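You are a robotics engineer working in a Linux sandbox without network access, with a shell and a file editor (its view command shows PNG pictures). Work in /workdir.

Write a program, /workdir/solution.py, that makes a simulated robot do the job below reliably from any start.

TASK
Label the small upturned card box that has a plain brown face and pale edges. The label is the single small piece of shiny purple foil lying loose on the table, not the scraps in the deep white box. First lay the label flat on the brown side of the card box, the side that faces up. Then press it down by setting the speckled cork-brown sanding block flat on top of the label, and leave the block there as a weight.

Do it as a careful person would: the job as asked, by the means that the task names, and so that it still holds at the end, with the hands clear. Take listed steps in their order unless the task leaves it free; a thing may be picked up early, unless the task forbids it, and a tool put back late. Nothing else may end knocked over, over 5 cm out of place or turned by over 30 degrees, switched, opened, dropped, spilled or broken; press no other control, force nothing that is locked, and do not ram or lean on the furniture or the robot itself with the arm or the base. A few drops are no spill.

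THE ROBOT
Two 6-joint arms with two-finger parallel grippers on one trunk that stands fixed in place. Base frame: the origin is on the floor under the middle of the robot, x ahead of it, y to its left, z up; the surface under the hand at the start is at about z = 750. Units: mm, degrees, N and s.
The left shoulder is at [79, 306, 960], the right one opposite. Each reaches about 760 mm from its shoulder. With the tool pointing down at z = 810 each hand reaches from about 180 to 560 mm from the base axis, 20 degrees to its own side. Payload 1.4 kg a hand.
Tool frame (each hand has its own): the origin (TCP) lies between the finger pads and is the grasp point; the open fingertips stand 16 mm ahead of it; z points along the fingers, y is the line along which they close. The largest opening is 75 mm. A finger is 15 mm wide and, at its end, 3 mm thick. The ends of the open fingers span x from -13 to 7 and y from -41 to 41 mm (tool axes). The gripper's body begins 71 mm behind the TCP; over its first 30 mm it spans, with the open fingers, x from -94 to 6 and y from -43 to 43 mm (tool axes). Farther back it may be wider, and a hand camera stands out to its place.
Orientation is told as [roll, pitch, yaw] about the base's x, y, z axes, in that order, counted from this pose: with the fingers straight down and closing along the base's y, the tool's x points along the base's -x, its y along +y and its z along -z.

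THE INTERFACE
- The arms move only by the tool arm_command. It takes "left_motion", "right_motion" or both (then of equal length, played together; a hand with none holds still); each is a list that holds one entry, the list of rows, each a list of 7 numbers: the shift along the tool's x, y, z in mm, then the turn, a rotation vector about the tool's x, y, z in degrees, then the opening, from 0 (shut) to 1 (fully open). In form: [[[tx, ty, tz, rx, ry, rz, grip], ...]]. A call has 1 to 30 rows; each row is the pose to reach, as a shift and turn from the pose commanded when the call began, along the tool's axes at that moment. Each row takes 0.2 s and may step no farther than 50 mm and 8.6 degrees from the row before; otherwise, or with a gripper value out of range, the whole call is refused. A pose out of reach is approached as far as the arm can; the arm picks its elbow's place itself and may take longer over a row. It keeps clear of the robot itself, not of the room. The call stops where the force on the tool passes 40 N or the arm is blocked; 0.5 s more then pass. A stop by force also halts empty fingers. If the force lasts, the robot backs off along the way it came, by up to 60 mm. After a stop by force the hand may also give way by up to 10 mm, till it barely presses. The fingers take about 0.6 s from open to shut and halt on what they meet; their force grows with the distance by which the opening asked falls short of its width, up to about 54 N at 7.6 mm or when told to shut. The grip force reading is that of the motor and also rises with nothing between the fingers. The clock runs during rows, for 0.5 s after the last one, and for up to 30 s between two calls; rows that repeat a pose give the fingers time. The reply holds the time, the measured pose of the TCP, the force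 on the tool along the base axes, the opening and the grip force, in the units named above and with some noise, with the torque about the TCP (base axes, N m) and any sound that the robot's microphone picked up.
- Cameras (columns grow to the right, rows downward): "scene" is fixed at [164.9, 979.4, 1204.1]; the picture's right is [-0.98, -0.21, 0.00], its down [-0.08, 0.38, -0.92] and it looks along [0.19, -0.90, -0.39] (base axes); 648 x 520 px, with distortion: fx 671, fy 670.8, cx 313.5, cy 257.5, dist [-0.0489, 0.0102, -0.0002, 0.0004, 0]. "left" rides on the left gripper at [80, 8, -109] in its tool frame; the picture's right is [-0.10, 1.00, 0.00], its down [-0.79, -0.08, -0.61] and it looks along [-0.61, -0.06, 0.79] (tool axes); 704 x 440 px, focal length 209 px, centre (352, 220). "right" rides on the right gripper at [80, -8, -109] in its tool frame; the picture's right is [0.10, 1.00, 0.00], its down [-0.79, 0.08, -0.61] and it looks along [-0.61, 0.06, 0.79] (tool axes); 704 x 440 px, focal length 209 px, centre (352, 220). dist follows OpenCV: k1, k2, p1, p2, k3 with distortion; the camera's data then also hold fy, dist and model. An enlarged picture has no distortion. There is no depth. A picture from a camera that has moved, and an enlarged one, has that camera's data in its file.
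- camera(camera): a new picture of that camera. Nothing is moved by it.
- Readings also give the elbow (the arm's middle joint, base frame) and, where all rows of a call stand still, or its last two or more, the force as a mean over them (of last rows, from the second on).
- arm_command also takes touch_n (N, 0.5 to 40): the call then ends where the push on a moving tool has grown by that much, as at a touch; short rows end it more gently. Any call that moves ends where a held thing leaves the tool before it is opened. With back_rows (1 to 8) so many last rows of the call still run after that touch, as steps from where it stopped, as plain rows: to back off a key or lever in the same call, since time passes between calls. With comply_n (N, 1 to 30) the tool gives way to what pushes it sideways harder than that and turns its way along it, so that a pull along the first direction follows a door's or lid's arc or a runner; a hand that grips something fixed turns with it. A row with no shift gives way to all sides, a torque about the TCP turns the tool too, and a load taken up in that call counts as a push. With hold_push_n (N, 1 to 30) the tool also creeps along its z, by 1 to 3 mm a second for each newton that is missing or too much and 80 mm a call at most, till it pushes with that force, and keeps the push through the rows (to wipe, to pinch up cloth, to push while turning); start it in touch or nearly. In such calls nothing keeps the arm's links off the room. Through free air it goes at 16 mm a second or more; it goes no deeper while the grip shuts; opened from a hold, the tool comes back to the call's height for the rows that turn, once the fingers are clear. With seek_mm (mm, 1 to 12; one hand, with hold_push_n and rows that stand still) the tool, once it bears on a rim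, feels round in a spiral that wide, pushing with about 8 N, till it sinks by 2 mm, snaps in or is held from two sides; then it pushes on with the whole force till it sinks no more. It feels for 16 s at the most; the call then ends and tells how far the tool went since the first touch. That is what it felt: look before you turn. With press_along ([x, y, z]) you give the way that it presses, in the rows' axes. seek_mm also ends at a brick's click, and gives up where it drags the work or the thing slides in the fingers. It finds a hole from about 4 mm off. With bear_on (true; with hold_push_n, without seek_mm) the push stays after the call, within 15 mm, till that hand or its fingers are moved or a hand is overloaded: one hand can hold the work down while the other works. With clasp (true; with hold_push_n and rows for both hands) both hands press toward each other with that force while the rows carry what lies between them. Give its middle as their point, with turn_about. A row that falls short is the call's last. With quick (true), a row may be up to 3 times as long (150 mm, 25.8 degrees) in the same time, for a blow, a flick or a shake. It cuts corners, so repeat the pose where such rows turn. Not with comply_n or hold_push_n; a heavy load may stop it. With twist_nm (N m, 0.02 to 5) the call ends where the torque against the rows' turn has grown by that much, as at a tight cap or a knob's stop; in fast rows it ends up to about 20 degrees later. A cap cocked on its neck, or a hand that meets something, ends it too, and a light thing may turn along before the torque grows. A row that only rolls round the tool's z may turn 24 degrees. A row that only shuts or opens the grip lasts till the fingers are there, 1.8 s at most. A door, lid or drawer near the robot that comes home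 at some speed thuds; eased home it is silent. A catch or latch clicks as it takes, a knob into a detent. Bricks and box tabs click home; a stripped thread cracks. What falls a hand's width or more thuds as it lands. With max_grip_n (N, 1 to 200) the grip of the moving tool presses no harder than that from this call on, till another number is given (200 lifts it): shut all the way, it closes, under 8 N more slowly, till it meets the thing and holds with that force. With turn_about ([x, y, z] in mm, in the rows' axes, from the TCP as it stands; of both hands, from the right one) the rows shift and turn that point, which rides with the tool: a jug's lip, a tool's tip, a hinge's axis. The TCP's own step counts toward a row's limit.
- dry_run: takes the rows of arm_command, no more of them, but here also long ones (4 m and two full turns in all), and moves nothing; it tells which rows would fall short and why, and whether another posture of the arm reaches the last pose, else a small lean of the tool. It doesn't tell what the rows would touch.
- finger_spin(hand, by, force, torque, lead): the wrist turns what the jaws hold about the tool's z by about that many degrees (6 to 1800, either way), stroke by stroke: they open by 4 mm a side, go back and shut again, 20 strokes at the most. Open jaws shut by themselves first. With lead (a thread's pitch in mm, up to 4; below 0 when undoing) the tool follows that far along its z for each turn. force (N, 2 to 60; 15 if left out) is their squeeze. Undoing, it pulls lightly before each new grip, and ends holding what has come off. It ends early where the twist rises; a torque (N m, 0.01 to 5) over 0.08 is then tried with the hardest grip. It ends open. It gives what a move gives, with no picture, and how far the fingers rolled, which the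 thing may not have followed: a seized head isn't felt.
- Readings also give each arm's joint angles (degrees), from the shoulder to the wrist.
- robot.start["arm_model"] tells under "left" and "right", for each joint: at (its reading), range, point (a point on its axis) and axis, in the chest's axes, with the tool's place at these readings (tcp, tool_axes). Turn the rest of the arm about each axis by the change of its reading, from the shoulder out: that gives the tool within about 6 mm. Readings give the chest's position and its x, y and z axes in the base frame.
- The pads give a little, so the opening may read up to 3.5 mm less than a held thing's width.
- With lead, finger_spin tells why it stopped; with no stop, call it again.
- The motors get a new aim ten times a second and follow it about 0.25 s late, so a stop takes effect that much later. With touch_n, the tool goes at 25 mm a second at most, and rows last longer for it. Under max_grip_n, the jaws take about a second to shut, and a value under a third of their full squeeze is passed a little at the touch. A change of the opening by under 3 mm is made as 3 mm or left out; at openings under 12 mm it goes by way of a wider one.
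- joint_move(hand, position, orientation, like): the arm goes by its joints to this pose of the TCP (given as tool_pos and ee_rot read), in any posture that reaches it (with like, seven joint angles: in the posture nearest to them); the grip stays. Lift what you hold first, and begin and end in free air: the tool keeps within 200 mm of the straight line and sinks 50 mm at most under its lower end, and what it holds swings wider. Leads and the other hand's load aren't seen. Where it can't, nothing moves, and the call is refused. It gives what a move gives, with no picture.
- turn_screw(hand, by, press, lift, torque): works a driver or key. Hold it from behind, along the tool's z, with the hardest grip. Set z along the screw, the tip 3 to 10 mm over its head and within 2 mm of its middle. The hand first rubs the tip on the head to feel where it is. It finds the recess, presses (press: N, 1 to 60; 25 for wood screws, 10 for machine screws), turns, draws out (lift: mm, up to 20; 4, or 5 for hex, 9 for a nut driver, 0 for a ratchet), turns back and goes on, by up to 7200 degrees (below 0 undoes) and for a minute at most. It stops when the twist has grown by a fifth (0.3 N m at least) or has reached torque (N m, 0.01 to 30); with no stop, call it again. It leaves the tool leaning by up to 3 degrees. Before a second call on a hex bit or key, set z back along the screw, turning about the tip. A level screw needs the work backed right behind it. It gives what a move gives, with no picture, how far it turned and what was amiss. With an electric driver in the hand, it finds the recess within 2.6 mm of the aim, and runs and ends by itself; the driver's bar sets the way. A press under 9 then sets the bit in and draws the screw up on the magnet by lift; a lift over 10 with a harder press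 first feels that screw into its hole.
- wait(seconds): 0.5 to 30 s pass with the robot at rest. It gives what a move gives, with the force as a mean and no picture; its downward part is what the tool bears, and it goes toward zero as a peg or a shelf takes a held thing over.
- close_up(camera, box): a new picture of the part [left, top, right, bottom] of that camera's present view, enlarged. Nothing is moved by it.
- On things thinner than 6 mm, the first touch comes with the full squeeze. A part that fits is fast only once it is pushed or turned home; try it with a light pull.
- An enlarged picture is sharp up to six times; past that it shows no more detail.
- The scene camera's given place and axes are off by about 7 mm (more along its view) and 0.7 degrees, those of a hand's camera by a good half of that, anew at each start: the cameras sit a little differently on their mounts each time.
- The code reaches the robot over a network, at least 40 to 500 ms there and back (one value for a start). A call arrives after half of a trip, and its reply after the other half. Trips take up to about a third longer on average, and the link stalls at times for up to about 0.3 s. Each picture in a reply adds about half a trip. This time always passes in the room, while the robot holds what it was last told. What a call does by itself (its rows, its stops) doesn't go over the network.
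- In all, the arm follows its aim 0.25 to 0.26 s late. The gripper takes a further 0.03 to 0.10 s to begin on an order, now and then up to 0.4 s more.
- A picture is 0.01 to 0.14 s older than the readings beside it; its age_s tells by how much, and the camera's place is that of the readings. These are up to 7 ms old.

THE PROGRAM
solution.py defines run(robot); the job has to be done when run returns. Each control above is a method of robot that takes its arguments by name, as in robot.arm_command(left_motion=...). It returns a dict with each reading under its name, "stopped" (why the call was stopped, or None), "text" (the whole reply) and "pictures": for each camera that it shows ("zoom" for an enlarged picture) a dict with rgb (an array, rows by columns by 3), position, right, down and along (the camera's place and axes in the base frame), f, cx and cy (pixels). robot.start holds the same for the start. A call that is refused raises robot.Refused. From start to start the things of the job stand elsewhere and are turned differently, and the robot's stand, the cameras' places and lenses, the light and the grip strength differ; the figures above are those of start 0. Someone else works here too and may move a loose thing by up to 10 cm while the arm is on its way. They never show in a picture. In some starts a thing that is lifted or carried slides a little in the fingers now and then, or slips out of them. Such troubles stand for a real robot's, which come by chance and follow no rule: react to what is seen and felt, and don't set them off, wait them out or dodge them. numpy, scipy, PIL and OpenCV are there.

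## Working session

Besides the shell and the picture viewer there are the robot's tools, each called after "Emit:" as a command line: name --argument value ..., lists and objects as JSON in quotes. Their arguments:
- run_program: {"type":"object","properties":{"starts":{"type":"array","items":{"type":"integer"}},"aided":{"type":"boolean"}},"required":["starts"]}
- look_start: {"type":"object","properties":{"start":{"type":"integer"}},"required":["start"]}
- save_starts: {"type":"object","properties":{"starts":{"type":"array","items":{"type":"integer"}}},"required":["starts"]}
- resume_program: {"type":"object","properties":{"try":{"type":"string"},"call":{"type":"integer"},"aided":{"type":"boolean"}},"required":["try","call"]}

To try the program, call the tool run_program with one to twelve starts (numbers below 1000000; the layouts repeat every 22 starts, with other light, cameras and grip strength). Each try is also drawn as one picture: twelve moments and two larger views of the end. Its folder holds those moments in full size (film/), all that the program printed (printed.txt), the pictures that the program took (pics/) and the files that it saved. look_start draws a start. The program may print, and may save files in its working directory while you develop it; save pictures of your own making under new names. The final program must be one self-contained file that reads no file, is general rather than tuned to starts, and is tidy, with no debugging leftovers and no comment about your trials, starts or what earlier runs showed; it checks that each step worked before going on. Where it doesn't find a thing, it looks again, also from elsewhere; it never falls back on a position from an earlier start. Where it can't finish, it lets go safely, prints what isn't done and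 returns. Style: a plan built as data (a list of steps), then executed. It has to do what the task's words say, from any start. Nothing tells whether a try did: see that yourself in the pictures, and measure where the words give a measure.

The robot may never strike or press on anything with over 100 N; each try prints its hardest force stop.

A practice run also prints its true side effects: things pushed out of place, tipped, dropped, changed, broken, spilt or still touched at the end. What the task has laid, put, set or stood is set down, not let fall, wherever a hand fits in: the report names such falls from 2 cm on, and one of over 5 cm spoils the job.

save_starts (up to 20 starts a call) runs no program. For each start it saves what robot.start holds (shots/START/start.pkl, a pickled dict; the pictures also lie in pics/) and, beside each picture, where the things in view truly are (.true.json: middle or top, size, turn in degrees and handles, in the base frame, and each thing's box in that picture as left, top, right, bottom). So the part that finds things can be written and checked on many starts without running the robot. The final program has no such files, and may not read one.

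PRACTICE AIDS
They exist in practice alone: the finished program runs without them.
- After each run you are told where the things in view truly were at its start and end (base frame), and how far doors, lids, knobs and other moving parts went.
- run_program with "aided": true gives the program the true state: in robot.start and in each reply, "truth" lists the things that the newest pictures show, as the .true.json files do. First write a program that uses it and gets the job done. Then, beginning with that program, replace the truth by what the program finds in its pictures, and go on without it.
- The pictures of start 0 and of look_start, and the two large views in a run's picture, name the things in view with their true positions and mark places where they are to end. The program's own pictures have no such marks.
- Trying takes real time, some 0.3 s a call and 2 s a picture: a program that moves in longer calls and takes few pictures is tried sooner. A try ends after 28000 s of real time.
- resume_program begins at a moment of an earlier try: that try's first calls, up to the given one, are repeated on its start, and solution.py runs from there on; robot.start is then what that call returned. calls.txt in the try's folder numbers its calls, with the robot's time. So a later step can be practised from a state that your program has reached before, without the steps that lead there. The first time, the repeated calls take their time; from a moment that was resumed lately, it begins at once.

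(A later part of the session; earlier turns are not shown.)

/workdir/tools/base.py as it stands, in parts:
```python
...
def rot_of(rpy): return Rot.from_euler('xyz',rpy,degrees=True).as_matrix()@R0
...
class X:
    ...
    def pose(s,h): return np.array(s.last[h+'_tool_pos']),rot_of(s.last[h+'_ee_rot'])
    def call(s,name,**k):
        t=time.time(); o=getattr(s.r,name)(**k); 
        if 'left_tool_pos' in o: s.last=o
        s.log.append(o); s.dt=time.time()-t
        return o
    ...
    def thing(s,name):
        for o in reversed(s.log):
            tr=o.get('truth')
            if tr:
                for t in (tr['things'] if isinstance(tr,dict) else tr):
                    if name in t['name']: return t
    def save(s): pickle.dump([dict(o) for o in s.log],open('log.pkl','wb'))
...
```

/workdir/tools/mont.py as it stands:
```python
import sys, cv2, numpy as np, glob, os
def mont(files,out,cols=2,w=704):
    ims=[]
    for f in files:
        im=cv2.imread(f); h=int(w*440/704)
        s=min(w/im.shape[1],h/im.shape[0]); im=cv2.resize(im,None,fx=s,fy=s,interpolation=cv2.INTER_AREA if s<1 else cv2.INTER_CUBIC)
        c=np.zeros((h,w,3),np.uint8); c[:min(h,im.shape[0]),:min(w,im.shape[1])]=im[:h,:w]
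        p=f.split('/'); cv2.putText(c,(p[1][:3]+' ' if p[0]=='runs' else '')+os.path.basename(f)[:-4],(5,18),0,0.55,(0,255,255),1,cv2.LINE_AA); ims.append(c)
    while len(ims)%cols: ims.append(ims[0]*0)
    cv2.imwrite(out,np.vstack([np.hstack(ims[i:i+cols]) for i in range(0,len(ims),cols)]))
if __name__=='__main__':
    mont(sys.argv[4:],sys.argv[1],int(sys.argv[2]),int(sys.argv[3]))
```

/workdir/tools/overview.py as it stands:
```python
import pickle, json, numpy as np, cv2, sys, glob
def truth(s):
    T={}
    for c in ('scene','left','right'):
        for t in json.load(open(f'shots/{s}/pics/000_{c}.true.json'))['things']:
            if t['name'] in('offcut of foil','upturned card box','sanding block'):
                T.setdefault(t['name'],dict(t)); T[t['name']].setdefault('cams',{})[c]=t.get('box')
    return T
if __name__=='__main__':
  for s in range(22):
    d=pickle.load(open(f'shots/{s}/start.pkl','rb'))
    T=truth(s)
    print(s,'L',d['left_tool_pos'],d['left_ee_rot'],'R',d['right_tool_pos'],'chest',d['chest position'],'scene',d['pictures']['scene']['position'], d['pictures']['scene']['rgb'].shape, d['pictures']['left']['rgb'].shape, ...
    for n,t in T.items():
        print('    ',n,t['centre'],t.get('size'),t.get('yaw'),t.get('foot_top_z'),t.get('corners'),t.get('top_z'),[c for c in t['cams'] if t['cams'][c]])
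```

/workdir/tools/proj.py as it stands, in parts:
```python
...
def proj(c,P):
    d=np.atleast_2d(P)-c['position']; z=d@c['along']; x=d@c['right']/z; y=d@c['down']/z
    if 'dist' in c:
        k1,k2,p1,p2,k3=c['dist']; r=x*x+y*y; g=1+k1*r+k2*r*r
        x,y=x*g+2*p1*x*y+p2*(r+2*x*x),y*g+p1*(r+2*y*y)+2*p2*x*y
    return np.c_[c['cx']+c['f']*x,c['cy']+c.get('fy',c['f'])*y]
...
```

Emit:
run_program --starts '[6]' --aided true

```text
start 6: the program ran to its end; ended at 52 s after 49 calls; force stops 0; side effects: none; picture: runs/006_start6/film.png
truly, at the start (base frame, mm): offcut of foil middle [375.0, 55.0, 754.0], its own corners [[333.0, 61.0, 761.0], [356.0, 19.0, 754.0], [417.0, 50.0, 756.0], [392.0, 91.0, 760.0]], 100% lying open; upturned card box middle [331.0, 193.0, 784.0], turned -100.0 degrees; sanding block middle [356.0, -131.0, 765.0], turned -11.0 degrees; wooden box middle [369.0, 480.0, 846.0], turned 159.0 degrees; swivel lid middle [547.0, 193.0, 780.0], turned to 128.7 degrees (shut 0.0, open 135.0); swivel lid middle [373.0, 496.0, 851.0], turned to -0.0 degrees (shut 0.0, open 135.0); free end of the tape middle [333.0, -328.0, 828.0], slid to 0.0 (shut 0.0, open 45.0); wooden pot middle [490.0, 38.0, 758.0], turned -50.0 degrees; wooden pot middle [548.0, 128.0, 761.0], turned -80.0 degrees; wooden box middle [550.0, 105.0, 763.0], turned -86.0 degrees; swivel lid middle [306.0, 512.0, 810.0], turned to -0.0 degrees (shut 0.0, open 135.0); tape roll middle [417.0, -326.0, 808.0], turned to 0.0 degrees (shut 0.0, open 360.0); swivel lid middle [497.0, 506.0, 866.0], turned to -0.0 degrees (shut 0.0, open 135.0); wooden box middle [410.0, 527.0, 823.0], turned -70.0 degrees; wooden box middle [307.0, 528.0, 809.0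], turned 169.0 degrees; red tape dispenser middle [405.0, -326.0, 798.0], turned -89.0 degrees
truly, at the end (base frame, mm): offcut of foil middle [356.0, 55.0, 753.0], its own corners [[318.0, 69.0, 759.0], [330.0, 24.0, 758.0], [395.0, 40.0, 757.0], [383.0, 85.0, 758.0]], 100% lying open; upturned card box middle [331.0, 193.0, 784.0], turned -100.0 degrees; sanding block middle [356.0, -131.0, 765.0], turned -11.0 degrees; wooden pot middle [490.0, 38.0, 758.0], turned -50.0 degrees; wooden box middle [550.0, 105.0, 763.0], turned -86.0 degrees; wooden pot middle [548.0, 128.0, 761.0], turned -80.0 degrees; free end of the tape middle [333.0, -328.0, 828.0], slid to 0.0 (shut 0.0, open 45.0); swivel lid middle [547.0, 193.0, 780.0], turned to 128.7 degrees (shut 0.0, open 135.0); tape roll middle [417.0, -326.0, 808.0], turned to 0.0 degrees (shut 0.0, open 360.0); red tape dispenser middle [405.0, -326.0, 798.0], turned -89.0 degrees; small patterned box middle [382.0, -397.0, 758.0], turned -92.0 degrees; wooden pot middle [636.0, -150.0, 783.0], turned 123.0 degrees; wooden pot lid middle [634.0, -177.0, 774.0], turned -86.0 degrees; wooden pot lid middle [671.0, -140.0, 783.0], turned -85.0 degrees; red gift box lid middle [386.0, -516.0, 783.0], turned -93.0 degrees; wrapped parcel middle [733.0, 70.0, 767.0], turned -90.0 degrees
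truly, parts that move: swivel lid turns from 0 (shut) to 135 (open) degrees: 128.7 at the start, 128.7 to 128.7 on the way, 128.7 at the end; swivel lid turns from 0 (shut) to 135 (open) degrees: -0 at the start, -0 to -0 on the way, -0 at the end; free end of the tape slides from 0 (shut) to 45 (open) mm: 0 at the start, 0 to 0 on the way, 0 at the end; swivel lid turns from 0 (shut) to 135 (open) degrees: -0 at the start, -0 to -0 on the way, -0 at the end; tape roll turns from 0 (shut) to 360 (open) degrees: 0 at the start, 0 to 0 on the way, 0 at the end; swivel lid turns from 0 (shut) to 135 (open) degrees: -0 at the start, -0 to -0 on the way, -0 at the end; swivel lid turns from 0 (shut) to 135 (open) degrees: 128.7 at the start, 128.7 to 128.7 on the way, 128.7 at the end
759.0]] 765.0 1.0
close 62 t 23.1 [374.1, 55.4, 768.9] [0.0, -0.1, -61.9] F [-1.2, 0.3, 0.3] w 61.1 0.1 stop None pics [] real 3.6
    foil [374.0, 49.0, 757.0] [[335.0, 51.0, 765.0], [355.0, 16.0, 751.0], [416.0, 46.0, 755.0], [390.0, 85.0, 757.0]] 768.0 0.98
up t 24.8 [368.8, 60.2, 784.7] [-1.0, 1.6, -62.3] F [-0.8, 0.0, -2.3] w 61.1 0.0 stop None pics [] real 3.5
    foil [369.0, 54.0, 771.0] [[330.0, 55.0, 781.0], [349.0, 22.0, 761.0], [410.0, 50.0, 765.0], [385.0, 89.0, 775.0]] 785.0 0.96
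down t 28.6 [374.4, 56.5, 768.1] [-0.1, 0.2, -62.0] F [-4.7, 2.7, 4.0] w 61.1 0.1 stop None pics [] real 1.9
open t 30.7 [372.8, 54.7, 769.4] [-0.3, 0.1, -62.0] F [1.7, -1.7, 0.4] w 74.9 0.0 stop None pics [] real 3.7
    foil [373.0, 51.0, 755.0] [[333.0, 53.0, 764.0], [354.0, 15.0, 752.0], [415.0, 46.0, 754.0], [390.0, 86.0, 758.0]] 764.0 1.0
close 58 t 33.0 [374.1, 55.4, 769.1] [-0.1, 0.0, -62.0] F [-0.1, 0.1, 0.7] w 57.0 0.1 stop None pics [] real 3.6
    foil [373.0, 50.0, 759.0] [[333.0, 54.0, 758.0], [355.0, 17.0, 753.0], [414.0, 46.0, 758.0], [388.0, 86.0, 755.0]] 768.0 0.97
up t 34.8 [369.3, 60.3, 787.2] [-0.8, 1.9, -61.9] F [0.1, -0.5, -2.4] w 57.0 0.0 stop None pics [] real 3.4
    foil [364.0, 59.0, 756.0] [[324.0, 64.0, 762.0], [342.0, 26.0, 752.0], [404.0, 52.0, 755.0], [382.0, 93.0, 758.0]] 766.0 1.0
down t 38.5 [374.7, 56.3, 767.9] [0.0, 0.0, -61.9] F [-5.7, 3.2, 3.8] w 57.0 0.0 stop None pics [] real 2.2
open t 41.2 [373.4, 54.8, 769.2] [-0.3, -0.1, -62.0] F [0.6, -0.9, 0.0] w 74.9 0.1 stop None pics [] real 5.2
    foil [356.0, 55.0, 753.0] [[317.0, 63.0, 760.0], [332.0, 22.0, 756.0], [397.0, 44.0, 756.0], [380.0, 87.0, 758.0]] 760.0 1.0
close 54 t 43.4 [374.2, 54.5, 769.2] [0.0, -0.2, -62.1] F [1.5, -3.2, 0.5] w 53.8 0.0 stop None pics [] real 4.0
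    foil [363.0, 57.0, 753.0] [[324.0, 67.0, 760.0], [337.0, 25.0, 757.0], [402.0, 45.0, 756.0], [387.0, 89.0, 758.0]] 760.0 1.0
up t 45.1 [369.1, 60.8, 787.7] [-0.7, 1.7, -62.2] F [-3.7, 1.3, -2.3] w 53.8 0.0 stop None pics [] real 3.5
    foil [361.0, 58.0, 753.0] [[322.0, 67.0, 760.0], [337.0, 25.0, 756.0], [402.0, 48.0, 756.0], [385.0, 91.0, 758.0]] 760.0 1.0
down t 48.9 [374.9, 56.1, 767.7] [0.0, 0.0, -62.0] F [-0.3, -0.2, 5.7] w 53.8 0.0 stop None pics [] real 1.9
open t 51.2 [373.5, 55.4, 768.9] [-0.3, 0.0, -62.1] F [-2.4, 0.8, -0.1] w 74.9 0.1 stop None pics [] real 4.0
    foil [356.0, 55.0, 753.0] [[318.0, 69.0, 759.0], [330.0, 24.0, 758.0], [395.0, 40.0, 757.0], [383.0, 85.0, 758.0]] 759.0 1.0
```

```bash
cd /workdir; cat runs/006_start6/printed.txt | head -11;  python3 tools/mont.py view/a.png 4 440 $(ls runs/006_start6/pics/*zoom.png | head -12)
```

```text
 t 4.5 [374.4, 59.5, 900.8] [-0.2, -0.3, -61.5] F [-6.0, 5.0, -1.5] w 74.9 0.1 stop None pics [] real 2.9
down t 10.5 [373.2, 57.4, 768.4] [-0.1, 0.5, -62.1] F [-6.3, 4.8, 6.4] w 74.9 0.0 stop None pics [] real 1.1
    foil [375.0, 55.0, 754.0] [[333.0, 61.0, 761.0], [356.0, 19.0, 754.0], [417.0, 50.0, 756.0], [392.0, 91.0, 760.0]] 761.0 1.0
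close 65 t 13.3 [375.4, 56.8, 768.2] [0.4, 0.3, -62.0] F [-0.1, 0.4, 4.1] w 63.7 0.0 stop None pics [] real 4.7
    foil [377.0, 53.0, 757.0] [[337.0, 55.0, 768.0], [357.0, 19.0, 751.0], [418.0, 49.0, 754.0], [392.0, 89.0, 759.0]] 770.0 1.0
up t 15.1 [371.0, 60.7, 785.9] [0.0, 1.5, -62.0] F [0.1, 0.4, -2.2] w 63.7 0.2 stop None pics [] real 3.2
    foil [373.0, 56.0, 774.0] [[333.0, 58.0, 785.0], [353.0, 23.0, 767.0], [414.0, 52.0, 770.0], [388.0, 92.0, 776.0]] 787.0 1.0
down t 18.8 [374.9, 55.6, 768.0] [0.1, -0.2, -62.0] F [-0.7, 1.1, 3.6] w 63.7 0.1 stop None pics [] real 2.0
open t 20.9 [373.1, 54.7, 769.1] [-0.4, -0.2, -61.8] F [1.6, -1.4, 0.3] w 74.9 0.0 stop None pics [] real 4.4
    foil [376.0, 51.0, 755.0] [[335.0, 54.0, 765.0], [356.0, 16.0, 753.0], [417.0, 47.0, 754.0], [392.0, 87.0, 759.0]] 765.0 1.0
close 62 t 23.1 [374.1, 55.4, 768.9] [0.0, -0.1, -61.9] F [-1.2, 0.3, 0.3] w 61.1 0.1 stop None pics [] real 3.6
```

View /workdir/view/a.png

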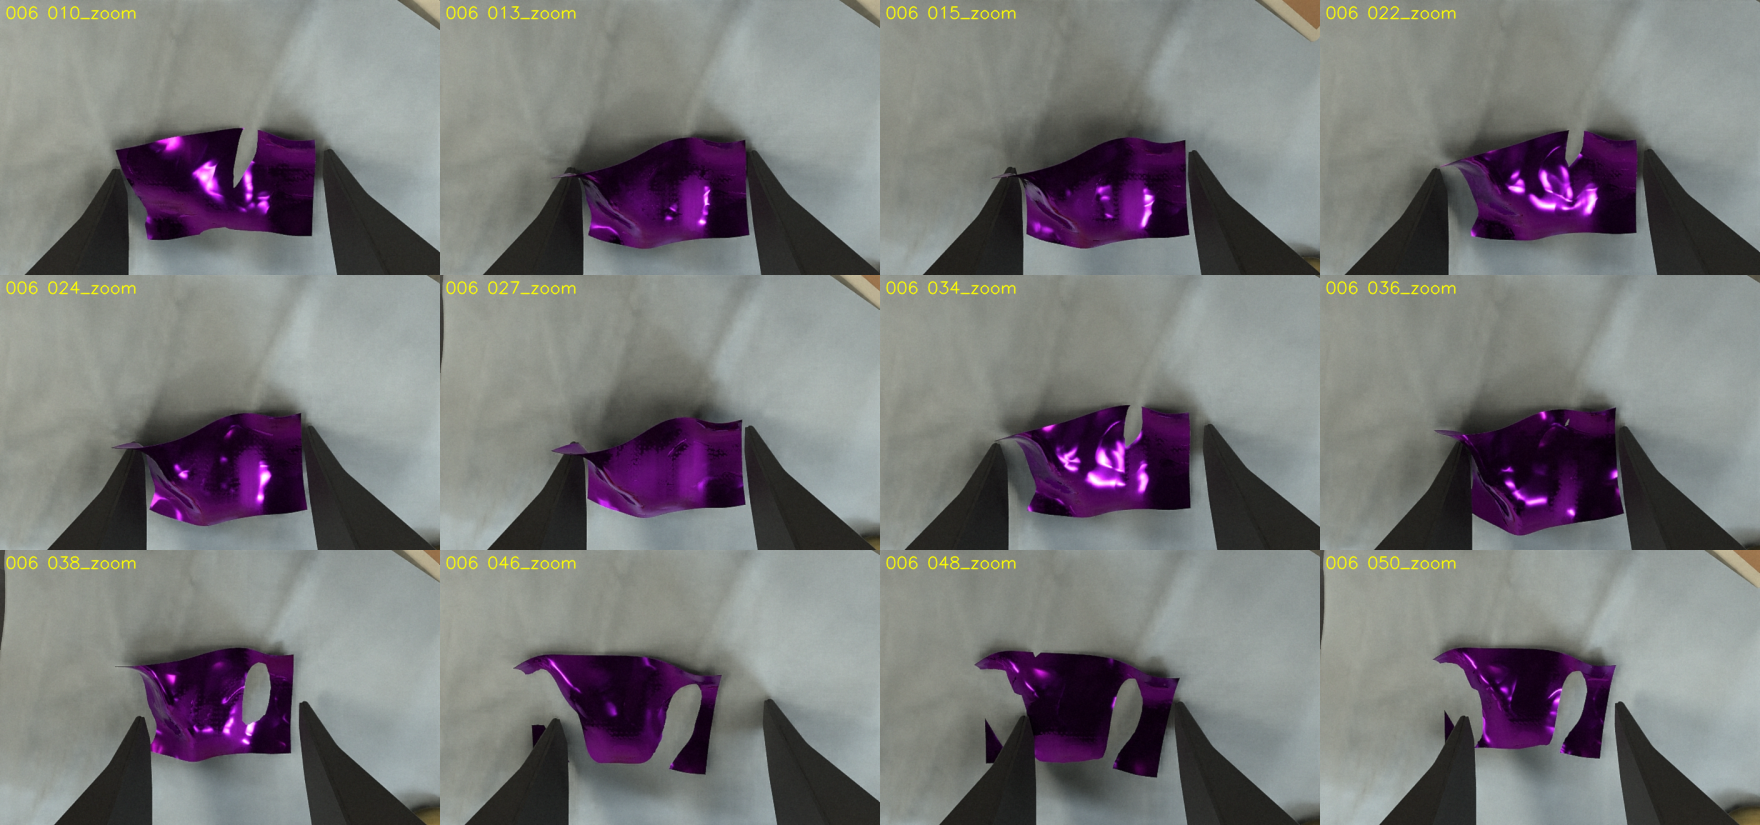

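```bash
cd /workdir; cat > tools/kin.py <<'E'
import pickle,sys,numpy as np
sys.path.insert(0,'tools')
from base import *
J=[0,1,3,4,5,6]
class Kin:
    def __init__(s,start,h):
        m=start['arm_model'][h]; o=np.array(start['chest position'])
        s.at=np.array(m['at'])[J]; s.pt=np.array(m['point'])[J]+o; s.ax=np.array(m['axis'])[J]; s.ax/=np.linalg.norm(s.ax,axis=1)[:,None]
        s.p=np.array(m['tcp'])+o; s.R=Rot.from_matrix(np.array(m['tool_axes']).T).as_matrix(); s.rng=np.array(m['range'])[J]
    def fk(s,q,jac=False):
        Rs=Rot.from_rotvec(s.ax*np.radians(q-s.at)[:,None]).as_matrix(); A=np.eye(3); t=np.zeros(3); ax=[];pt=[]
        for i in range(6):
            ax.append(A@s.ax[i]); pt.append(A@s.pt[i]+t)
            t=t+A@(s.pt[i]-Rs[i]@s.pt[i]); A=A@Rs[i]
        p=A@s.p+t; R=A@s.R
        if not jac: return p,R
        ax=np.array(ax); return p,R,np.vstack([np.cross(ax,p-np.array(pt)).T*np.pi/180,ax.T])
    def ik(s,p,R,q):
        q=np.array(q,float)
        for _ in range(30):
            a,B,Jm=s.fk(q,True); e=np.r_[p-a,Rot.from_matrix(R@B.T).as_rotvec(degrees=True)]
            if np.abs(e).max()<1e-4: break
            q+=np.clip(np.linalg.solve(Jm,e),-15,15)
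        return q
if __name__=='__main__':
  for r in ('004_start6','005_start14'):
    L=pickle.load(open(f'runs/{r}/log.pkl','rb')); k=Kin(L[0],'left')
    for o in L[::3]:
        if 'left_tool_pos' in o:
            q=np.array(o['left_joint angles'])[J]; p,R=k.fk(q)
            print(q,np.round(p-o['left_tool_pos'],1),np.round(Rot.from_matrix(R@rot_of(o['left_ee_rot']).T).as_rotvec(degrees=True),2))
  for s in (0,1,2,3):
    st=pickle.load(open(f'shots/{s}/start.pkl','rb')); k=Kin(st,'left'); p,R,Jm=k.fk(np.array([0,0,90,90,90,0.]),True); print(np.round(p,1),np.round(R,3).tolist())
E
python3 tools/kin.py
python3 - <<'E'
import sys,pickle,json,numpy as np,cv2
sys.path.insert(0,'/workdir/tools')
import os; os.chdir('/workdir')
from proj import *
np.set_printoptions(precision=2,suppress=True,linewidth=200)
for s in range(0,22):
    d=pickle.load(open(f'shots/{s}/start.pkl','rb')); T=truth(s); out=[]
    for h in('left','right'):
        c=d['pictures'][h]; im=cv2.GaussianBlur(c['rgb'],(0,0),2).astype(float)+1
        def at(P):
            u,v=np.int32(proj(c,np.array(P,float))[0])
            return im[v,u] if 0<=u<704 and 0<=v<440 else np.ones(3)
        f=np.array(T['offcut of foil']['centre'])
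        cl=np.median([at(f+[dx,dy,-4]) for dx in(-50,0,60) for dy in(-80,-50,50,80)],axis=0)
        o=[cl.astype(int)]
        for n,z in(('upturned card box',819),('sanding block',780)):
            v=at([*T[n]['centre'][:2],z])/cl; o.append(np.array([np.log(v[0]/v[1]),np.log(v[1]/v[2]),v[0]]))
        out+=o
    print(s,*out)
E
```

```text
[14.5 11.  91.3 77.5 89.5 14.6] [ 0.2  0.  -0. ] [-0.04 -0.06  0.09]
[32.5 41.8 88.6 48.3 90.  60.6] [-0.1 -0.1  0.1] [ 0.08  0.   -0.1 ]
[32.5 43.3 90.  47.1 90.2 60.6] [ 0.4 -0.4 -0. ] [-0.06  0.   -0.01]
[32.5 44.6 90.9 44.8 90.2 60.6] [ 0.1 -0.  -0.1] [-0.02 -0.04 -0.11]
[32.5 45.5 91.7 43.3 90.2 60.7] [ 0.   0.1 -0.3] [ 0.04 -0.    0.09]
[32.3 41.3 89.7 51.  90.9 60.2] [ 0.4  0.2 -0.1] [ 0.07  0.06 -0.02]
[ 8.5  3.6 91.1 85.3 89.8  8.5] [-0.  -0.1  0.3] [-0.1  -0.07 -0.  ]
[25.2 41.6 66.1 72.4 89.8 25. ] [-0.4  0.1  0.2] [ 0.06  0.08 -0.1 ]
[22.1 31.2 84.2 65.2 90.6 96.8] [0.3 0.3 0. ] [ 0.04 -0.09 -0.01]
[22.1 31.2 84.2 65.3 90.5 97. ] [-0.2 -0.1  0.2] [-0.01  0.04 -0.01]
[ 281.   300.  1043.8] [[-1.0, 0.0, 0.0], [0.0, 1.0, -0.0], [-0.0, -0.0, -1.0]]
[ 280.9  300.  1043.6] [[-1.0, -0.0, -0.0], [-0.0, 1.0, -0.0], [0.0, -0.0, -1.0]]
[ 281.   299.9 1043.9] [[-1.0, -0.0, -0.0], [-0.0, 1.0, 0.0], [0.0, 0.0, -1.0]]
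[ 280.9  300.  1043.8] [[-1.0, -0.0, 0.0], [-0.0, 1.0, -0.0], [-0.0, -0.0, -1.0]]
0 [150 154 155] [0.31 0.35 0.86] [0.34 0.49 1.06] [174 173 171] [0.1  0.18 1.03] [0.3  0.47 1.11]
1 [209 216 216] [0.33 0.36 0.93] [0.3  0.44 1.08] [190 190 187] [0.31 0.37 0.91] [0.28 0.44 1.02]
2 [170 185 196] [0.33 0.36 0.93] [0.33 0.44 1.  ] [192 208 220] [0.31 0.33 0.89] [0.32 0.43 1.06]
3 [200 207 209] [0.33 0.36 0.86] [ 0.   -0.01  0.84] [221 231 240] [0.31 0.34 0.88] [0.28 0.39 0.96]
4 [185 197 196] [0.32 0.35 0.9 ] [0.35 0.49 0.98] [174 177 175] [0.31 0.39 0.86] [0.31 0.46 1.01]
5 [188 187 175] [0.35 0.41 0.9 ] [0.32 0.47 1.11] [172 151 149] [-0.03  0.19  0.66] [0.2  0.47 1.11]
6 [196 206 204] [0.33 0.39 0.8 ] [0.33 0.48 1.01] [176 187 187] [0.36 0.39 0.82] [0.33 0.45 1.07]
7 [147 116  87] [0.04 0.04 1.  ] [-0.22 -0.27  0.85] [158 172 181] [0.33 0.35 1.  ] [0.32 0.43 1.07]
8 [145 142 143] [0.27 0.35 1.22] [0.32 0.49 0.71] [171 151 135] [0.15 0.19 1.04] [0.16 0.29 1.18]
9 [177 188 193] [0.31 0.35 0.93] [0.29 0.38 1.15] [167 181 190] [0.31 0.36 0.9 ] [0.31 0.42 1.11]
10 [143 151 151] [0.32 0.37 1.02] [0.33 0.48 1.16] [148 155 158] [0.31 0.36 1.05] [0.3  0.42 1.2 ]
11 [212 219 221] [0.33 0.39 0.92] [0.31 0.46 0.93] [189 196 192] [0.33 0.39 0.97] [0.31 0.43 1.01]
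12 [195 212 219] [0.34 0.38 0.79] [0.3  0.41 1.09] [173 195 207] [0.36 0.39 0.9 ] [0.32 0.41 1.22]
13 [171 180 182] [0.32 0.38 0.89] [0.33 0.46 1.08] [192 197 197] [0.32 0.38 0.92] [0.31 0.46 1.05]
14 [180 188 185] [0.32 0.37 0.91] [0.31 0.44 1.1 ] [187 196 193] [0.33 0.37 0.96] [0.31 0.45 1.13]
15 [225 232 234] [0.27 0.28 0.75] [0.31 0.44 0.98] [184 192 193] [0.32 0.36 0.94] [0.32 0.46 0.96]
16 [189 200 201] [0.16 0.15 0.22] [0.07 0.05 0.88] [170 187 192] [0.33 0.35 0.89] [0.32 0.44 0.99]
17 [219 226 224] [0.31 0.34 0.94] [0.31 0.44 1.04] [187 186 181] [0.31 0.33 0.96] [0.27 0.4  1.08]
18 [176 188 196] [0.31 0.36 0.95] [0.32 0.44 1.09] [189 195 198] [0.18 0.21 0.88] [0.3  0.42 1.15]
19 [176 177 181] [0.32 0.36 0.96] [0.32 0.45 1.07] [187 203 217] [0.04 0.35 0.56] [0.32 0.44 1.08]
20 [167 184 192] [0.31 0.35 1.08] [0.32 0.41 1.01] [165 179 185] [0.14 0.15 0.85] [0.34 0.48 0.99]
21 [204 220 218] [0.32 0.36 0.96] [0.32 0.46 1.02] [190 203 208] [0.32 0.37 1.01] [0.31 0.46 0.99]
```

```bash
cd /workdir; python3 - <<'E'
src=open('tools/kin.py').read()
body=src[src.index('J=['):src.index("if __name__")]
open('tools/kin_inc.py','w').write(body)
E
cat > tools/e5.py <<'E'
class Arm:
    def __init__(s,x,h):
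        s.x=x; s.h=h; s.k=Kin(x.r.start,h); s.p,s.R=x.pose(h); s.rec=[]
    def q(s): return np.array(s.x.last[s.h+'_joint angles'])[J]
    def ok(s,p,R):
        q=s.k.ik(np.array(p,float),R,s.q()); a,B=s.k.fk(q)
        return np.linalg.norm(a-p)<.1 and (q>s.k.rng[:,0]+3).all() and (q<s.k.rng[:,1]-3).all() and q[2]>20
    def go(s,p,R,step=35,hold=0):
        p=np.array(p,float)
        if not s.ok(p,R): print('skip',p); return False
        d=s.R.T@(p-s.p); rv=Rot.from_matrix(s.R.T@R).as_rotvec(degrees=True)
        n=int(max(1,np.ceil(np.linalg.norm(d)/step),np.ceil(np.linalg.norm(rv)/7)))
        rows=[[*map(float,d*(i+1)/n),*map(float,rv*(i+1)/n),1.] for i in range(n)]; rows+=[rows[-1]]*hold
        o=s.x.call('arm_command',**{s.h+'_motion':[rows]}); s.p,s.R=p,R
        o['cmd']=(s.h,p,R)
        if o['stopped']: print(o['stopped'])
        return True
def run(robot):
    x=X(robot); L=Arm(x,'left'); Rr=Arm(x,'right')
    f=np.array(x.thing('foil')['centre']); b=np.array(x.thing('upturned')['centre']); k=np.array(x.thing('sanding')['centre'])
    def Y(a): return rot_of([0,0,a])
    def over(A,c,z,yaw,back):
        u=np.array([np.cos(np.radians(yaw)),np.sin(np.radians(yaw))])
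        if A.go([*(c[:2]+back*u),z],Y(yaw)): x.call('camera',camera=A.h)
    over(Rr,k,900,20,20); over(Rr,k,850,60,20)
    Rr.go([Rr.p[0],Rr.p[1],960],Rr.R)
    Rr.go([260,-320,1000],Y(0))
    for z,yaw,back in((980,0,40),(930,0,40),(880,0,30),(930,-50,40),(880,-50,30),(930,-100,40),(930,0,20),(930,50,40),(880,50,20)):
        over(L,b,z,yaw,back)
    L.go([*L.p[:2],930],Y(0))
    over(L,(f+b)/2,950,0,50); over(L,f,930,0,50); over(L,f,900,-62,0)
    for z in (850,820,800,790): L.go([*f[:2],z],Y(-62))
    x.call('camera',camera='left')
    rng=np.random.default_rng(1)
    for i in range(14):
        L.go([*f[:2],810]+rng.uniform(-1,1,3)*[12,12,10],Y(-62),hold=i%2*2)
    x.save()
E
cat tools/base.py tools/kin_inc.py tools/e5.py > solution.py
```

```text
(no output)
```

Emit:
run_program --starts '[3,5,16]' --aided true

```text
start 3: the program ran to its end; ended at 40 s after 38 calls; force stops 0; side effects: none; picture: runs/007_start3/film.png
truly, at the start (base frame, mm): offcut of foil middle [425.0, 105.0, 754.0], its own corners [[383.0, 111.0, 761.0], [406.0, 69.0, 754.0], [467.0, 100.0, 756.0], [442.0, 141.0, 760.0]], 100% lying open; upturned card box middle [443.0, 364.0, 784.0], turned 34.0 degrees; sanding block middle [474.0, -93.0, 765.0], turned -74.0 degrees; wooden box middle [419.0, 530.0, 846.0], turned 159.0 degrees; swivel lid middle [423.0, 546.0, 851.0], turned to -0.0 degrees (shut 0.0, open 135.0); swivel lid middle [356.0, 562.0, 810.0], turned to -0.0 degrees (shut 0.0, open 135.0); wooden box middle [460.0, 577.0, 823.0], turned -70.0 degrees; wooden box middle [357.0, 578.0, 809.0], turned 169.0 degrees; swivel lid middle [547.0, 556.0, 866.0], turned to -0.0 degrees (shut 0.0, open 135.0); swivel lid middle [598.0, 243.0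, 780.0], turned to 128.7 degrees (shut 0.0, open 135.0); wooden box middle [547.0, 556.0, 849.0], turned -157.0 degrees; swivel lid middle [358.0, 596.0, 809.0], turned to 0.0 degrees (shut 0.0, open 135.0); swivel lid middle [544.0, 553.0, 785.0], turned to 0.0 degrees (shut 0.0, open 135.0); swivel lid middle [390.0, 621.0, 827.0], turned to -0.0 degrees (shut 0.0, open 135.0); wooden box middle [359.0, 612.0, 809.0], turned 173.0 degrees; wooden box middle [406.0, 623.0, 827.0], turned -82.0 degrees
truly, at the end (base frame, mm): offcut of foil middle [425.0, 105.0, 754.0], its own corners [[383.0, 111.0, 761.0], [406.0, 69.0, 754.0], [467.0, 100.0, 756.0], [442.0, 141.0, 760.0]], 100% lying open; upturned card box middle [443.0, 364.0, 784.0], turned 34.0 degrees; sanding block middle [474.0, -93.0, 765.0], turned -74.0 degrees; wooden pot middle [540.0, 88.0, 758.0], turned -50.0 degrees; wooden box middle [600.0, 155.0, 763.0], turned -86.0 degrees; wooden pot middle [598.0, 178.0, 761.0], turned -80.0 degrees; free end of the tape middle [383.0, -278.0, 828.0], slid to 0.0 (shut 0.0, open 45.0); swivel lid middle [598.0, 243.0, 780.0], turned to 128.7 degrees (shut 0.0, open 135.0); tape roll middle [467.0, -276.0, 808.0], turned to 0.0 degrees (shut 0.0, open 360.0); small patterned box middle [432.0, -347.0, 758.0], turned -92.0 degrees; red tape dispenser middle [455.0, -276.0, 798.0], turned -89.0 degrees; red gift box lid middle [436.0, -466.0, 783.0], turned -93.0 degrees; wrapped parcel middle [783.0, 120.0, 767.0], turned -90.0 degrees; wrapped parcel middle [786.0, 120.0, 801.0], turned -90.0 degrees; wrapped parcel middle [780.0, 15.0, 767.0], turned -90.0 degrees; wrapped parcel middle [783.0, 14.0, 801.0], turned -91.0 degrees
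truly, parts that move: swivel lid turns from 0 (shut) to 135 (open) degrees: -0 at the start, -0 to -0 on the way, -0 at the end; swivel lid turns from 0 (shut) to 135 (open) degrees: -0 at the start, -0 to -0 on the way, -0 at the end; swivel lid turns from 0 (shut) to 135 (open) degrees: -0 at the start, -0 to -0 on the way, -0 at the end; swivel lid turns from 0 (shut) to 135 (open) degrees: 128.7 at the start, 128.7 to 128.7 on the way, 128.7 at the end; swivel lid turns from 0 (shut) to 135 (open) degrees: 0 at the start, 0 to 0 on the way, 0 at the end; swivel lid turns from 0 (shut) to 135 (open) degrees: 0 at the start, 0 to 0 on the way, 0 at the end; swivel lid turns from 0 (shut) to 135 (open) degrees: -0 at the start, -0 to -0 on the way, -0 at the end; free end of the tape slides from 0 (shut) to 45 (open) mm: 0 at the start, 0 to 0 on the way, 0 at the end
skip [492.79385242 -86.15959713 900.        ]
skip [484.         -75.67949192 850.        ]
skip [483. 364. 980.]
skip [483. 364. 930.]
skip [484.  234.5 950. ]
skip [475. 105. 930.]

start 5: the program ran to its end; ended at 49 s after 50 calls; force stops 0; side effects: none; picture: runs/007_start5/film.png
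truly, at the start (base frame, mm): offcut of foil middle [275.0, 5.0, 754.0], its own corners [[233.0, 11.0, 761.0], [256.0, -31.0, 754.0], [317.0, 0.0, 756.0], [292.0, 41.0, 760.0]], 100% lying open; upturned card box middle [261.0, 242.0, 784.0], turned -111.0 degrees; sanding block middle [366.0, -82.0, 765.0], turned 2.0 degrees; swivel lid middle [447.0, 143.0, 780.0], turned to 128.7 degrees (shut 0.0, open 135.0); wooden pot middle [390.0, -12.0, 758.0], turned -50.0 degrees; wooden box middle [269.0, 430.0, 846.0], turned 159.0 degrees; wooden pot middle [448.0, 78.0, 761.0], turned -80.0 degrees; wooden pot lid middle [507.0, -188.0, 782.0], turned -108.0 degrees; wooden pot middle [505.0, -209.0, 779.0], turned -115.0 degrees; swivel lid middle [273.0, 446.0, 851.0], turned to -0.0 degrees (shut 0.0, open 135.0); wooden box middle [450.0, 55.0, 763.0], turned -86.0 degrees; swivel lid middle [397.0, 456.0, 866.0], turned to -0.0 degrees (shut 0.0, open 135.0); wooden box middle [397.0, 456.0, 849.0], turned -157.0 degrees; wooden pot middle [536.0, -200.0, 783.0], turned 123.0 degrees; wooden pot middle [535.0, -186.0, 762.0], turned 165.0 degrees; wooden pot lid middle [534.0, -227.0, 774.0], turned -86.0 degrees
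truly, at the end (base frame, mm): offcut of foil middle [275.0, 5.0, 754.0], its own corners [[233.0, 11.0, 761.0], [256.0, -31.0, 754.0], [317.0, 0.0, 756.0], [292.0, 41.0, 760.0]], 100% lying open; upturned card box middle [261.0, 242.0, 784.0], turned -111.0 degrees; sanding block middle [366.0, -82.0, 765.0], turned 2.0 degrees; wooden pot middle [390.0, -12.0, 758.0], turned -50.0 degrees; free end of the tape middle [233.0, -378.0, 828.0], slid to 0.0 (shut 0.0, open 45.0); wooden box middle [450.0, 55.0, 763.0], turned -86.0 degrees; tape roll middle [317.0, -376.0, 808.0], turned to 0.0 degrees (shut 0.0, open 360.0); wooden pot middle [448.0, 78.0, 761.0], turned -80.0 degrees; red tape dispenser middle [305.0, -376.0, 798.0], turned -89.0 degrees; swivel lid middle [447.0, 143.0, 780.0], turned to 128.7 degrees (shut 0.0, open 135.0); small patterned box middle [282.0, -447.0, 758.0], turned -92.0 degrees; offcut of foil middle [461.0, -516.0, 933.0], its own corners [[422.0, -477.0, 920.0], [449.0, -571.0, 932.0], [502.0, -555.0, 946.0], [476.0, -463.0, 927.0]], 100% lying open; wooden pot lid middle [507.0, -188.0, 782.0], turned -108.0 degrees; ball of spoilt foil middle [447.0, -545.0, 911.0], turned -74.0 degrees; wooden pot middle [505.0, -209.0, 779.0], turned -115.0 degrees; wooden pot lid middle [499.0, -347.0, 785.0], turned -105.0 degrees
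truly, parts that move: swivel lid turns from 0 (shut) to 135 (open) degrees: 128.7 at the start, 128.7 to 128.7 on the way, 128.7 at the end; swivel lid turns from 0 (shut) to 135 (open) degrees: -0 at the start, -0 to -0 on the way, -0 at the end; swivel lid turns from 0 (shut) to 135 (open) degrees: -0 at the start, -0 to -0 on the way, -0 at the end; swivel lid turns from 0 (shut) to 135 (open) degrees: 128.7 at the start, 128.7 to 128.7 on the way, 128.7 at the end; swivel lid turns from 0 (shut) to 135 (open) degrees: 0 at the start, 0 to 0 on the way, 0 at the end; swivel lid turns from 0 (shut) to 135 (open) degrees: -0 at the start, -0 to -0 on the way, -0 at the end; swivel lid turns from 0 (shut) to 135 (open) degrees: -0 at the start, -0 to -0 on the way, -0 at the end; swivel lid turns from 0 (shut) to 135 (open) degrees: 0 at the start, 0 to 0 on the way, 0 at the end

start 16: the program ran to its end; ended at 52 s after 45 calls; force stops 0; side effects: none; picture: runs/007_start16/film.png
truly, at the start (base frame, mm): offcut of foil middle [375.0, 55.0, 754.0], its own corners [[333.0, 61.0, 761.0], [356.0, 19.0, 754.0], [417.0, 50.0, 756.0], [392.0, 91.0, 760.0]], 100% lying open; upturned card box middle [416.0, 275.0, 784.0], turned -45.0 degrees; sanding block middle [457.0, -143.0, 765.0], turned 174.0 degrees; wooden pot middle [490.0, 38.0, 758.0], turned -50.0 degrees; free end of the tape middle [333.0, -328.0, 828.0], slid to 0.0 (shut 0.0, open 45.0); tape roll middle [417.0, -326.0, 808.0], turned to 0.0 degrees (shut 0.0, open 360.0); red tape dispenser middle [405.0, -326.0, 798.0], turned -88.0 degrees; wooden pot lid middle [607.0, -137.0, 782.0], turned -108.0 degrees; wooden pot middle [599.0, -134.0, 762.0], turned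 8.0 degrees; wooden pot middle [605.0, -159.0, 779.0], turned -115.0 degrees; wooden box middle [550.0, 105.0, 763.0], turned -86.0 degrees; wooden pot middle [599.0, -169.0, 762.0], turned -61.0 degrees; wooden pot lid middle [603.0, -192.0, 774.0], turned -87.0 degrees; wooden pot middle [597.0, -205.0, 762.0], turned -142.0 degrees; swivel lid middle [547.0, 193.0, 780.0], turned to 128.7 degrees (shut 0.0, open 135.0); wooden pot middle [548.0, 128.0, 761.0], turned -80.0 degrees
truly, at the end (base frame, mm): offcut of foil middle [375.0, 55.0, 754.0], its own corners [[333.0, 61.0, 761.0], [356.0, 19.0, 754.0], [417.0, 50.0, 756.0], [392.0, 91.0, 760.0]], 100% lying open; upturned card box middle [416.0, 275.0, 784.0], turned -45.0 degrees; sanding block middle [457.0, -143.0, 765.0], turned 174.0 degrees; wooden pot middle [490.0, 38.0, 758.0], turned -50.0 degrees; free end of the tape middle [333.0, -328.0, 828.0], slid to 0.0 (shut 0.0, open 45.0); wooden box middle [550.0, 105.0, 763.0], turned -86.0 degrees; wooden pot middle [548.0, 128.0, 761.0], turned -80.0 degrees; swivel lid middle [547.0, 193.0, 780.0], turned to 128.7 degrees (shut 0.0, open 135.0); tape roll middle [417.0, -326.0, 808.0], turned to 0.0 degrees (shut 0.0, open 360.0); red tape dispenser middle [405.0, -326.0, 798.0], turned -88.0 degrees; small patterned box middle [382.0, -397.0, 758.0], turned -92.0 degrees; wooden pot middle [599.0, -134.0, 762.0], turned 8.0 degrees; wooden pot lid middle [607.0, -137.0, 782.0], turned -108.0 degrees; red gift box lid middle [386.0, -516.0, 783.0], turned -93.0 degrees; wooden pot middle [605.0, -159.0, 779.0], turned -115.0 degrees; wooden pot middle [599.0, -169.0, 762.0], turned -61.0 degrees
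truly, parts that move: free end of the tape slides from 0 (shut) to 45 (open) mm: 0 at the start, 0 to 0 on the way, 0 at the end; tape roll turns from 0 (shut) to 360 (open) degrees: 0 at the start, 0 to 0 on the way, 0 at the end; swivel lid turns from 0 (shut) to 135 (open) degrees: 128.7 at the start, 128.7 to 128.7 on the way, 128.7 at the end; swivel lid turns from 0 (shut) to 135 (open) degrees: 128.7 at the start, 128.7 to 128.7 on the way, 128.7 at the end; swivel lid turns from 0 (shut) to 135 (open) degrees: -0 at the start, -0 to -0 on the way, -0 at the end; swivel lid turns from 0 (shut) to 135 (open) degrees: -0 at the start, -0 to -0 on the way, -0 at the end; swivel lid turns from 0 (shut) to 135 (open) degrees: 0 at the start, 0 to 0 on the way, 0 at the end; swivel lid turns from 0 (shut) to 135 (open) degrees: -0 at the start, -0 to -0 on the way, -0 at the end
skip [ 467.         -125.67949192  960.        ]
skip [456. 275. 980.]
skip [425.  55. 930.]
```

```bash
cd /workdir; python3 - <<'E'
import sys; sys.path.insert(0,'tools')
from kin import *
np.set_printoptions(precision=1,suppress=True,linewidth=200,sign=' ')
for r in ('007_start5','007_start16'):
    L=pickle.load(open(f'runs/{r}/log.pkl','rb')); k=Kin(L[0],'left'); qc0=np.array(L[0]['left_joint angles'])[J]; q0=qc0
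    print(r)
    for o in L:
        if 'cmd' in o and o['cmd'][0]=='left':
            q=np.array(o['left_joint angles'])[J]; qc=k.ik(o['cmd'][1],o['cmd'][2],q)
            print('dcmd',' '.join('%6.1f'%v for v in qc-qc0),' lag',' '.join('%5.2f'%v for v in qc-q),' err',np.array(o['left_tool_pos'])-o['cmd'][1]); qc0=qc
E
```

```text
007_start5
dcmd   -4.3   -9.4    0.7    7.9   -0.3   -4.2  lag -0.22 -0.77  0.25  0.02 -0.20 -0.42  err [ 1.6 -1.  -2.4]
dcmd    0.0    1.2   10.1  -11.3    0.0    0.0  lag -0.02  0.13  0.89 -0.53 -0.10 -0.42  err [ 2.7 -0.3  4.1]
dcmd    0.4    1.4   10.5  -11.8   -0.0    0.4  lag  0.09  0.19  0.74 -0.53 -0.10  0.09  err [ 2.9  0.5  3.6]
dcmd   13.7   -3.1   -8.6   11.7    0.0  -36.3  lag  0.11 -0.59 -0.25  0.03 -0.10 -0.29  err [-1.   1.4 -3.3]
dcmd   -0.9    1.5   10.3  -11.8    0.0   -0.9  lag -0.26  0.56  0.45 -0.41 -0.10 -0.46  err [ 0.7 -1.8  3.9]
dcmd   12.3  -12.3    0.1   12.2    0.0  -37.7  lag  0.12 -0.58 -0.33  0.31  0.10 -0.69  err [-1.3  1.  -3.8]
dcmd  -24.7    8.3   -7.8   -0.5   -0.0   75.3  lag -0.18  0.03 -0.06 -0.17 -0.00  0.42  err [-1.4  0.   0. ]
dcmd  -13.8   -3.5    3.5    0.0   -0.0   36.2  lag -0.25 -0.59  0.41 -0.03 -0.10  0.05  err [ 1.  -0.5 -0.8]
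dcmd    3.5    0.8   11.2  -12.0    0.0    3.5  lag  0.00  0.13  0.41 -0.14 -0.10  0.10  err [ 2.1  0.5  1.9]
dcmd    7.3    0.5  -12.5   12.0    0.0  -42.7  lag  0.28  0.08 -0.41  0.03 -0.00 -0.33  err [-1.5  1.1 -1.3]
dcmd   20.9   18.4  -25.7    7.3   -0.0   20.9  lag  0.19  0.48 -0.54  0.26  0.20  0.29  err [-1.1  1.6  0.1]
dcmd   13.4   18.6  -22.8    4.2   -0.0   13.4  lag  0.27  0.62 -0.26 -0.07  0.30  0.36  err [ 0.   1.6  3.2]
dcmd   11.1   -3.9   13.0   -9.1    0.0  -50.9  lag  0.27 -0.76  0.57 -0.41  0.10 -0.33  err [ 0.8  0.7 -2.5]
dcmd    0.0    3.0    7.1  -10.0   -0.0    0.0  lag  0.27  0.59  0.72 -0.52  0.10 -0.33  err [ 2.3 -1.8  6.2]
dcmd   -0.0    2.6    3.1   -5.7   -0.0   -0.0  lag  0.17  0.48  0.48 -0.57  0.10 -0.33  err [ 1.2 -1.1  5.1]
dcmd    0.0    2.0    1.6   -3.6   -0.0    0.0  lag  0.17  0.82  0.26 -0.49  0.10 -0.33  err [ 1.3 -1.   5.7]
dcmd   -0.0    1.1    0.7   -1.8   -0.0   -0.0  lag  0.07  0.92  0.12 -0.45  0.10 -0.43  err [ 0.9 -1.1  6.1]
dcmd   -0.9   -3.1    2.0    1.0    0.0   -0.9  lag -0.15 -1.04  0.14 -0.01  0.10 -0.26  err [-2.1  0.9 -5.4]
dcmd    0.1    3.0   -6.8    3.7   -0.0    0.1  lag -0.07  1.00 -0.52  0.11  0.10 -0.28  err [-1.2 -0.4  4.3]
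dcmd    0.1   -1.0    1.1   -0.1   -0.0    0.1  lag -0.04  0.13  0.35  0.02  0.10 -0.14  err [ 1.2 -2.2  1.9]
dcmd    1.5   -3.5    6.0   -2.6   -0.0    1.5  lag  0.30 -0.83  0.29 -0.36  0.10  0.30  err [ 0.1  2.8 -4.3]
dcmd   -0.9    1.2   -0.8   -0.4    0.0   -0.9  lag -0.22  0.13 -0.39 -0.35  0.10 -0.32  err [-4.   2.2 -0.2]
dcmd    0.9    2.6   -5.1    2.5   -0.0    0.9  lag  0.30  0.67 -0.40  0.13  0.10  0.20  err [ 1.6  1.   2.9]
dcmd    0.4   -1.9    1.5    0.4   -0.0    0.4  lag  0.25 -1.00  0.49  0.11  0.10  0.35  err [ 1.5  0.2 -4.6]
dcmd   -0.6   -1.1    0.8    0.4    0.0   -0.6  lag -0.09 -0.92  0.64 -0.02  0.10 -0.19  err [-0.1 -1.5 -3.8]
dcmd   -2.3    1.8   -0.9   -0.9    0.0   -2.3  lag -0.12  0.61 -0.09 -0.43  0.10 -0.33  err [-1.5 -0.2  4. ]
dcmd    3.0   -0.5   -1.2    1.8   -0.0    3.0  lag  0.14  0.27 -0.23  0.05  0.10  0.23  err [ 0.7  0.9  0.9]
dcmd   -0.6    1.5   -0.8   -0.6    0.0   -0.6  lag -0.14  0.47 -0.18 -0.40  0.10 -0.24  err [-1.9  0.4  2.7]
dcmd   -1.7   -1.8    1.6    0.2    0.0   -1.7  lag -0.10 -1.12  0.55 -0.23  0.10 -0.41  err [-1.4 -0.  -5.1]
dcmd    2.2   -0.8    3.6   -2.9   -0.0    2.2  lag  0.31 -0.88  0.58 -0.41  0.10  0.30  err [ 1.1  1.6 -3.5]
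dcmd   -0.3   -1.2    0.0    1.2    0.0   -0.3  lag  0.12 -0.86  0.49  0.07  0.10  0.02  err [ 0.8 -0.7 -3.6]
007_start16
dcmd  -22.6   32.6  -27.7   -5.3    0.2  -22.5  lag -0.25  0.39  0.16 -0.65 -0.20 -0.35  err [-2.  -1.3  3.6]
dcmd    0.1   -1.6   14.0  -12.4   -0.0    0.1  lag -0.17 -0.27  0.07  0.00 -0.30 -0.07  err [ 0.4 -0.8 -1.6]
dcmd    9.0   -4.2   -4.7    8.9    0.0  -41.0  lag  0.10 -0.83 -0.63  0.36 -0.10 -0.40  err [-1.9  1.1 -7.9]
dcmd   -0.9   -0.2   11.9  -11.6    0.0   -0.9  lag -0.35 -0.28  1.25 -0.57 -0.10 -0.55  err [ 3.2 -2.7  3.4]
dcmd    6.1  -14.1    9.3    4.8    0.0  -43.9  lag  0.21 -1.09  0.61  0.28 -0.00 -0.19  err [ 3.2  0.2 -3.4]
dcmd  -14.1   14.7  -21.6    7.0   -0.0   85.9  lag -0.19  0.27  0.09 -0.36 -0.00  0.21  err [-1.1 -0.8  2.6]
dcmd   -8.9   -2.2    3.5   -1.3    0.0   41.1  lag -0.09 -0.55 -0.21  0.27 -0.10  0.21  err [-0.2 -0.3 -4. ]
dcmd    2.0   -1.4   13.6  -12.3    0.0    2.0  lag  0.23 -0.82  0.34 -0.12 -0.10  0.23  err [ 0.   2.1 -4.1]
dcmd    4.8    1.6  -14.1   12.4   -0.0  -45.2  lag  0.25  0.21 -0.51  0.31 -0.00 -0.45  err [-0.8  1.1 -0.9]
dcmd   16.1   11.0  -22.5   11.6    0.0   16.1  lag  0.15  0.66 -0.35 -0.01  0.30  0.45  err [-1.1  0.9  2.8]
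dcmd   22.8   -3.6   17.5  -13.9    0.0  -39.2  lag  0.22 -0.46  1.08 -0.61  0.20 -0.48  err [ 1.5 -0.6  1.3]
dcmd    0.0    2.2    7.8  -10.0   -0.0    0.0  lag -0.08  0.77  0.44 -0.31  0.10 -0.58  err [ 1.  -2.6  6.8]
dcmd   -0.0    2.2    3.3   -5.5   -0.0   -0.0  lag -0.08  0.49  0.22 -0.11  0.20 -0.58  err [ 0.  -2.3  4. ]
dcmd    0.0    1.8    1.7   -3.5    0.0    0.0  lag -0.18  0.69  0.20 -0.29  0.20 -0.58  err [ 0.4 -2.9  5.8]
dcmd    0.0    1.0    0.7   -1.7    0.0   -0.0  lag -0.08  0.58  0.50 -0.37  0.20 -0.48  err [ 1.1 -3.2  5.6]
dcmd   -1.1   -2.7    1.6    1.0    0.0   -1.1  lag -0.29 -1.20  0.24  0.26  0.10 -0.49  err [-2.3 -1.4 -7.8]
dcmd    0.7    3.4   -7.5    4.1   -0.0    0.7  lag  0.08  0.87 -0.35  0.38  0.10  0.08  err [ 1.4 -0.5  4.3]
dcmd    0.0   -1.1    1.3   -0.3   -0.0    0.0  lag  0.19 -0.09  0.07  0.23  0.10  0.09  err [ 1.3 -0.1 -0.4]
dcmd    0.8   -4.3    7.7   -3.5   -0.0    0.8  lag  0.08 -0.78  0.61 -0.53  0.20  0.18  err [-0.5  0.6 -2.5]
dcmd   -0.7    1.5   -1.5   -0.0    0.0   -0.7  lag -0.33  0.51  0.13 -0.54  0.10 -0.33  err [-1.7 -2.3  4.4]
dcmd    1.3    2.5   -5.0    2.5   -0.0    1.3  lag  0.18  0.50 -0.06  0.06  0.20  0.08  err [ 1.6 -0.2  3.1]
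dcmd    0.2   -2.0    2.0    0.1   -0.0    0.2  lag  0.09 -1.14  0.52  0.22  0.20  0.20  err [ 0.9  0.  -6.2]
dcmd   -0.7   -0.9    0.4    0.5    0.0   -0.7  lag -0.29 -0.90  0.33  0.38  0.20 -0.49  err [-0.9 -2.9 -5.2]
dcmd   -1.9    2.7   -2.7   -0.0    0.0   -1.9  lag -0.03  0.81 -0.79  0.38  0.10 -0.33  err [-1.5 -0.3  2.8]
dcmd    2.7   -1.6    0.8    0.8   -0.0    2.7  lag  0.28 -0.57 -0.33  0.70  0.20  0.38  err [ 1.2  1.5 -5.1]
dcmd   -0.4    1.7   -1.4   -0.3    0.0   -0.4  lag -0.00  0.93 -0.61  0.28  0.20 -0.00  err [-0.6 -0.2  3.6]
dcmd   -1.7   -1.2    0.6    0.5    0.0   -1.7  lag -0.30 -0.32  0.04  0.38  0.10 -0.60  err [-1.1 -3.1 -2.1]
dcmd    1.7   -1.8    5.5   -3.7   -0.0    1.7  lag  0.00 -1.25  0.45 -0.10  0.10  0.00  err [-1.4 -0.1 -6.6]
dcmd   -0.3   -1.0   -0.2    1.2    0.0   -0.3  lag -0.12 -0.75  0.19  0.57  0.10 -0.32  err [-0.3 -2.1 -5.2]
```

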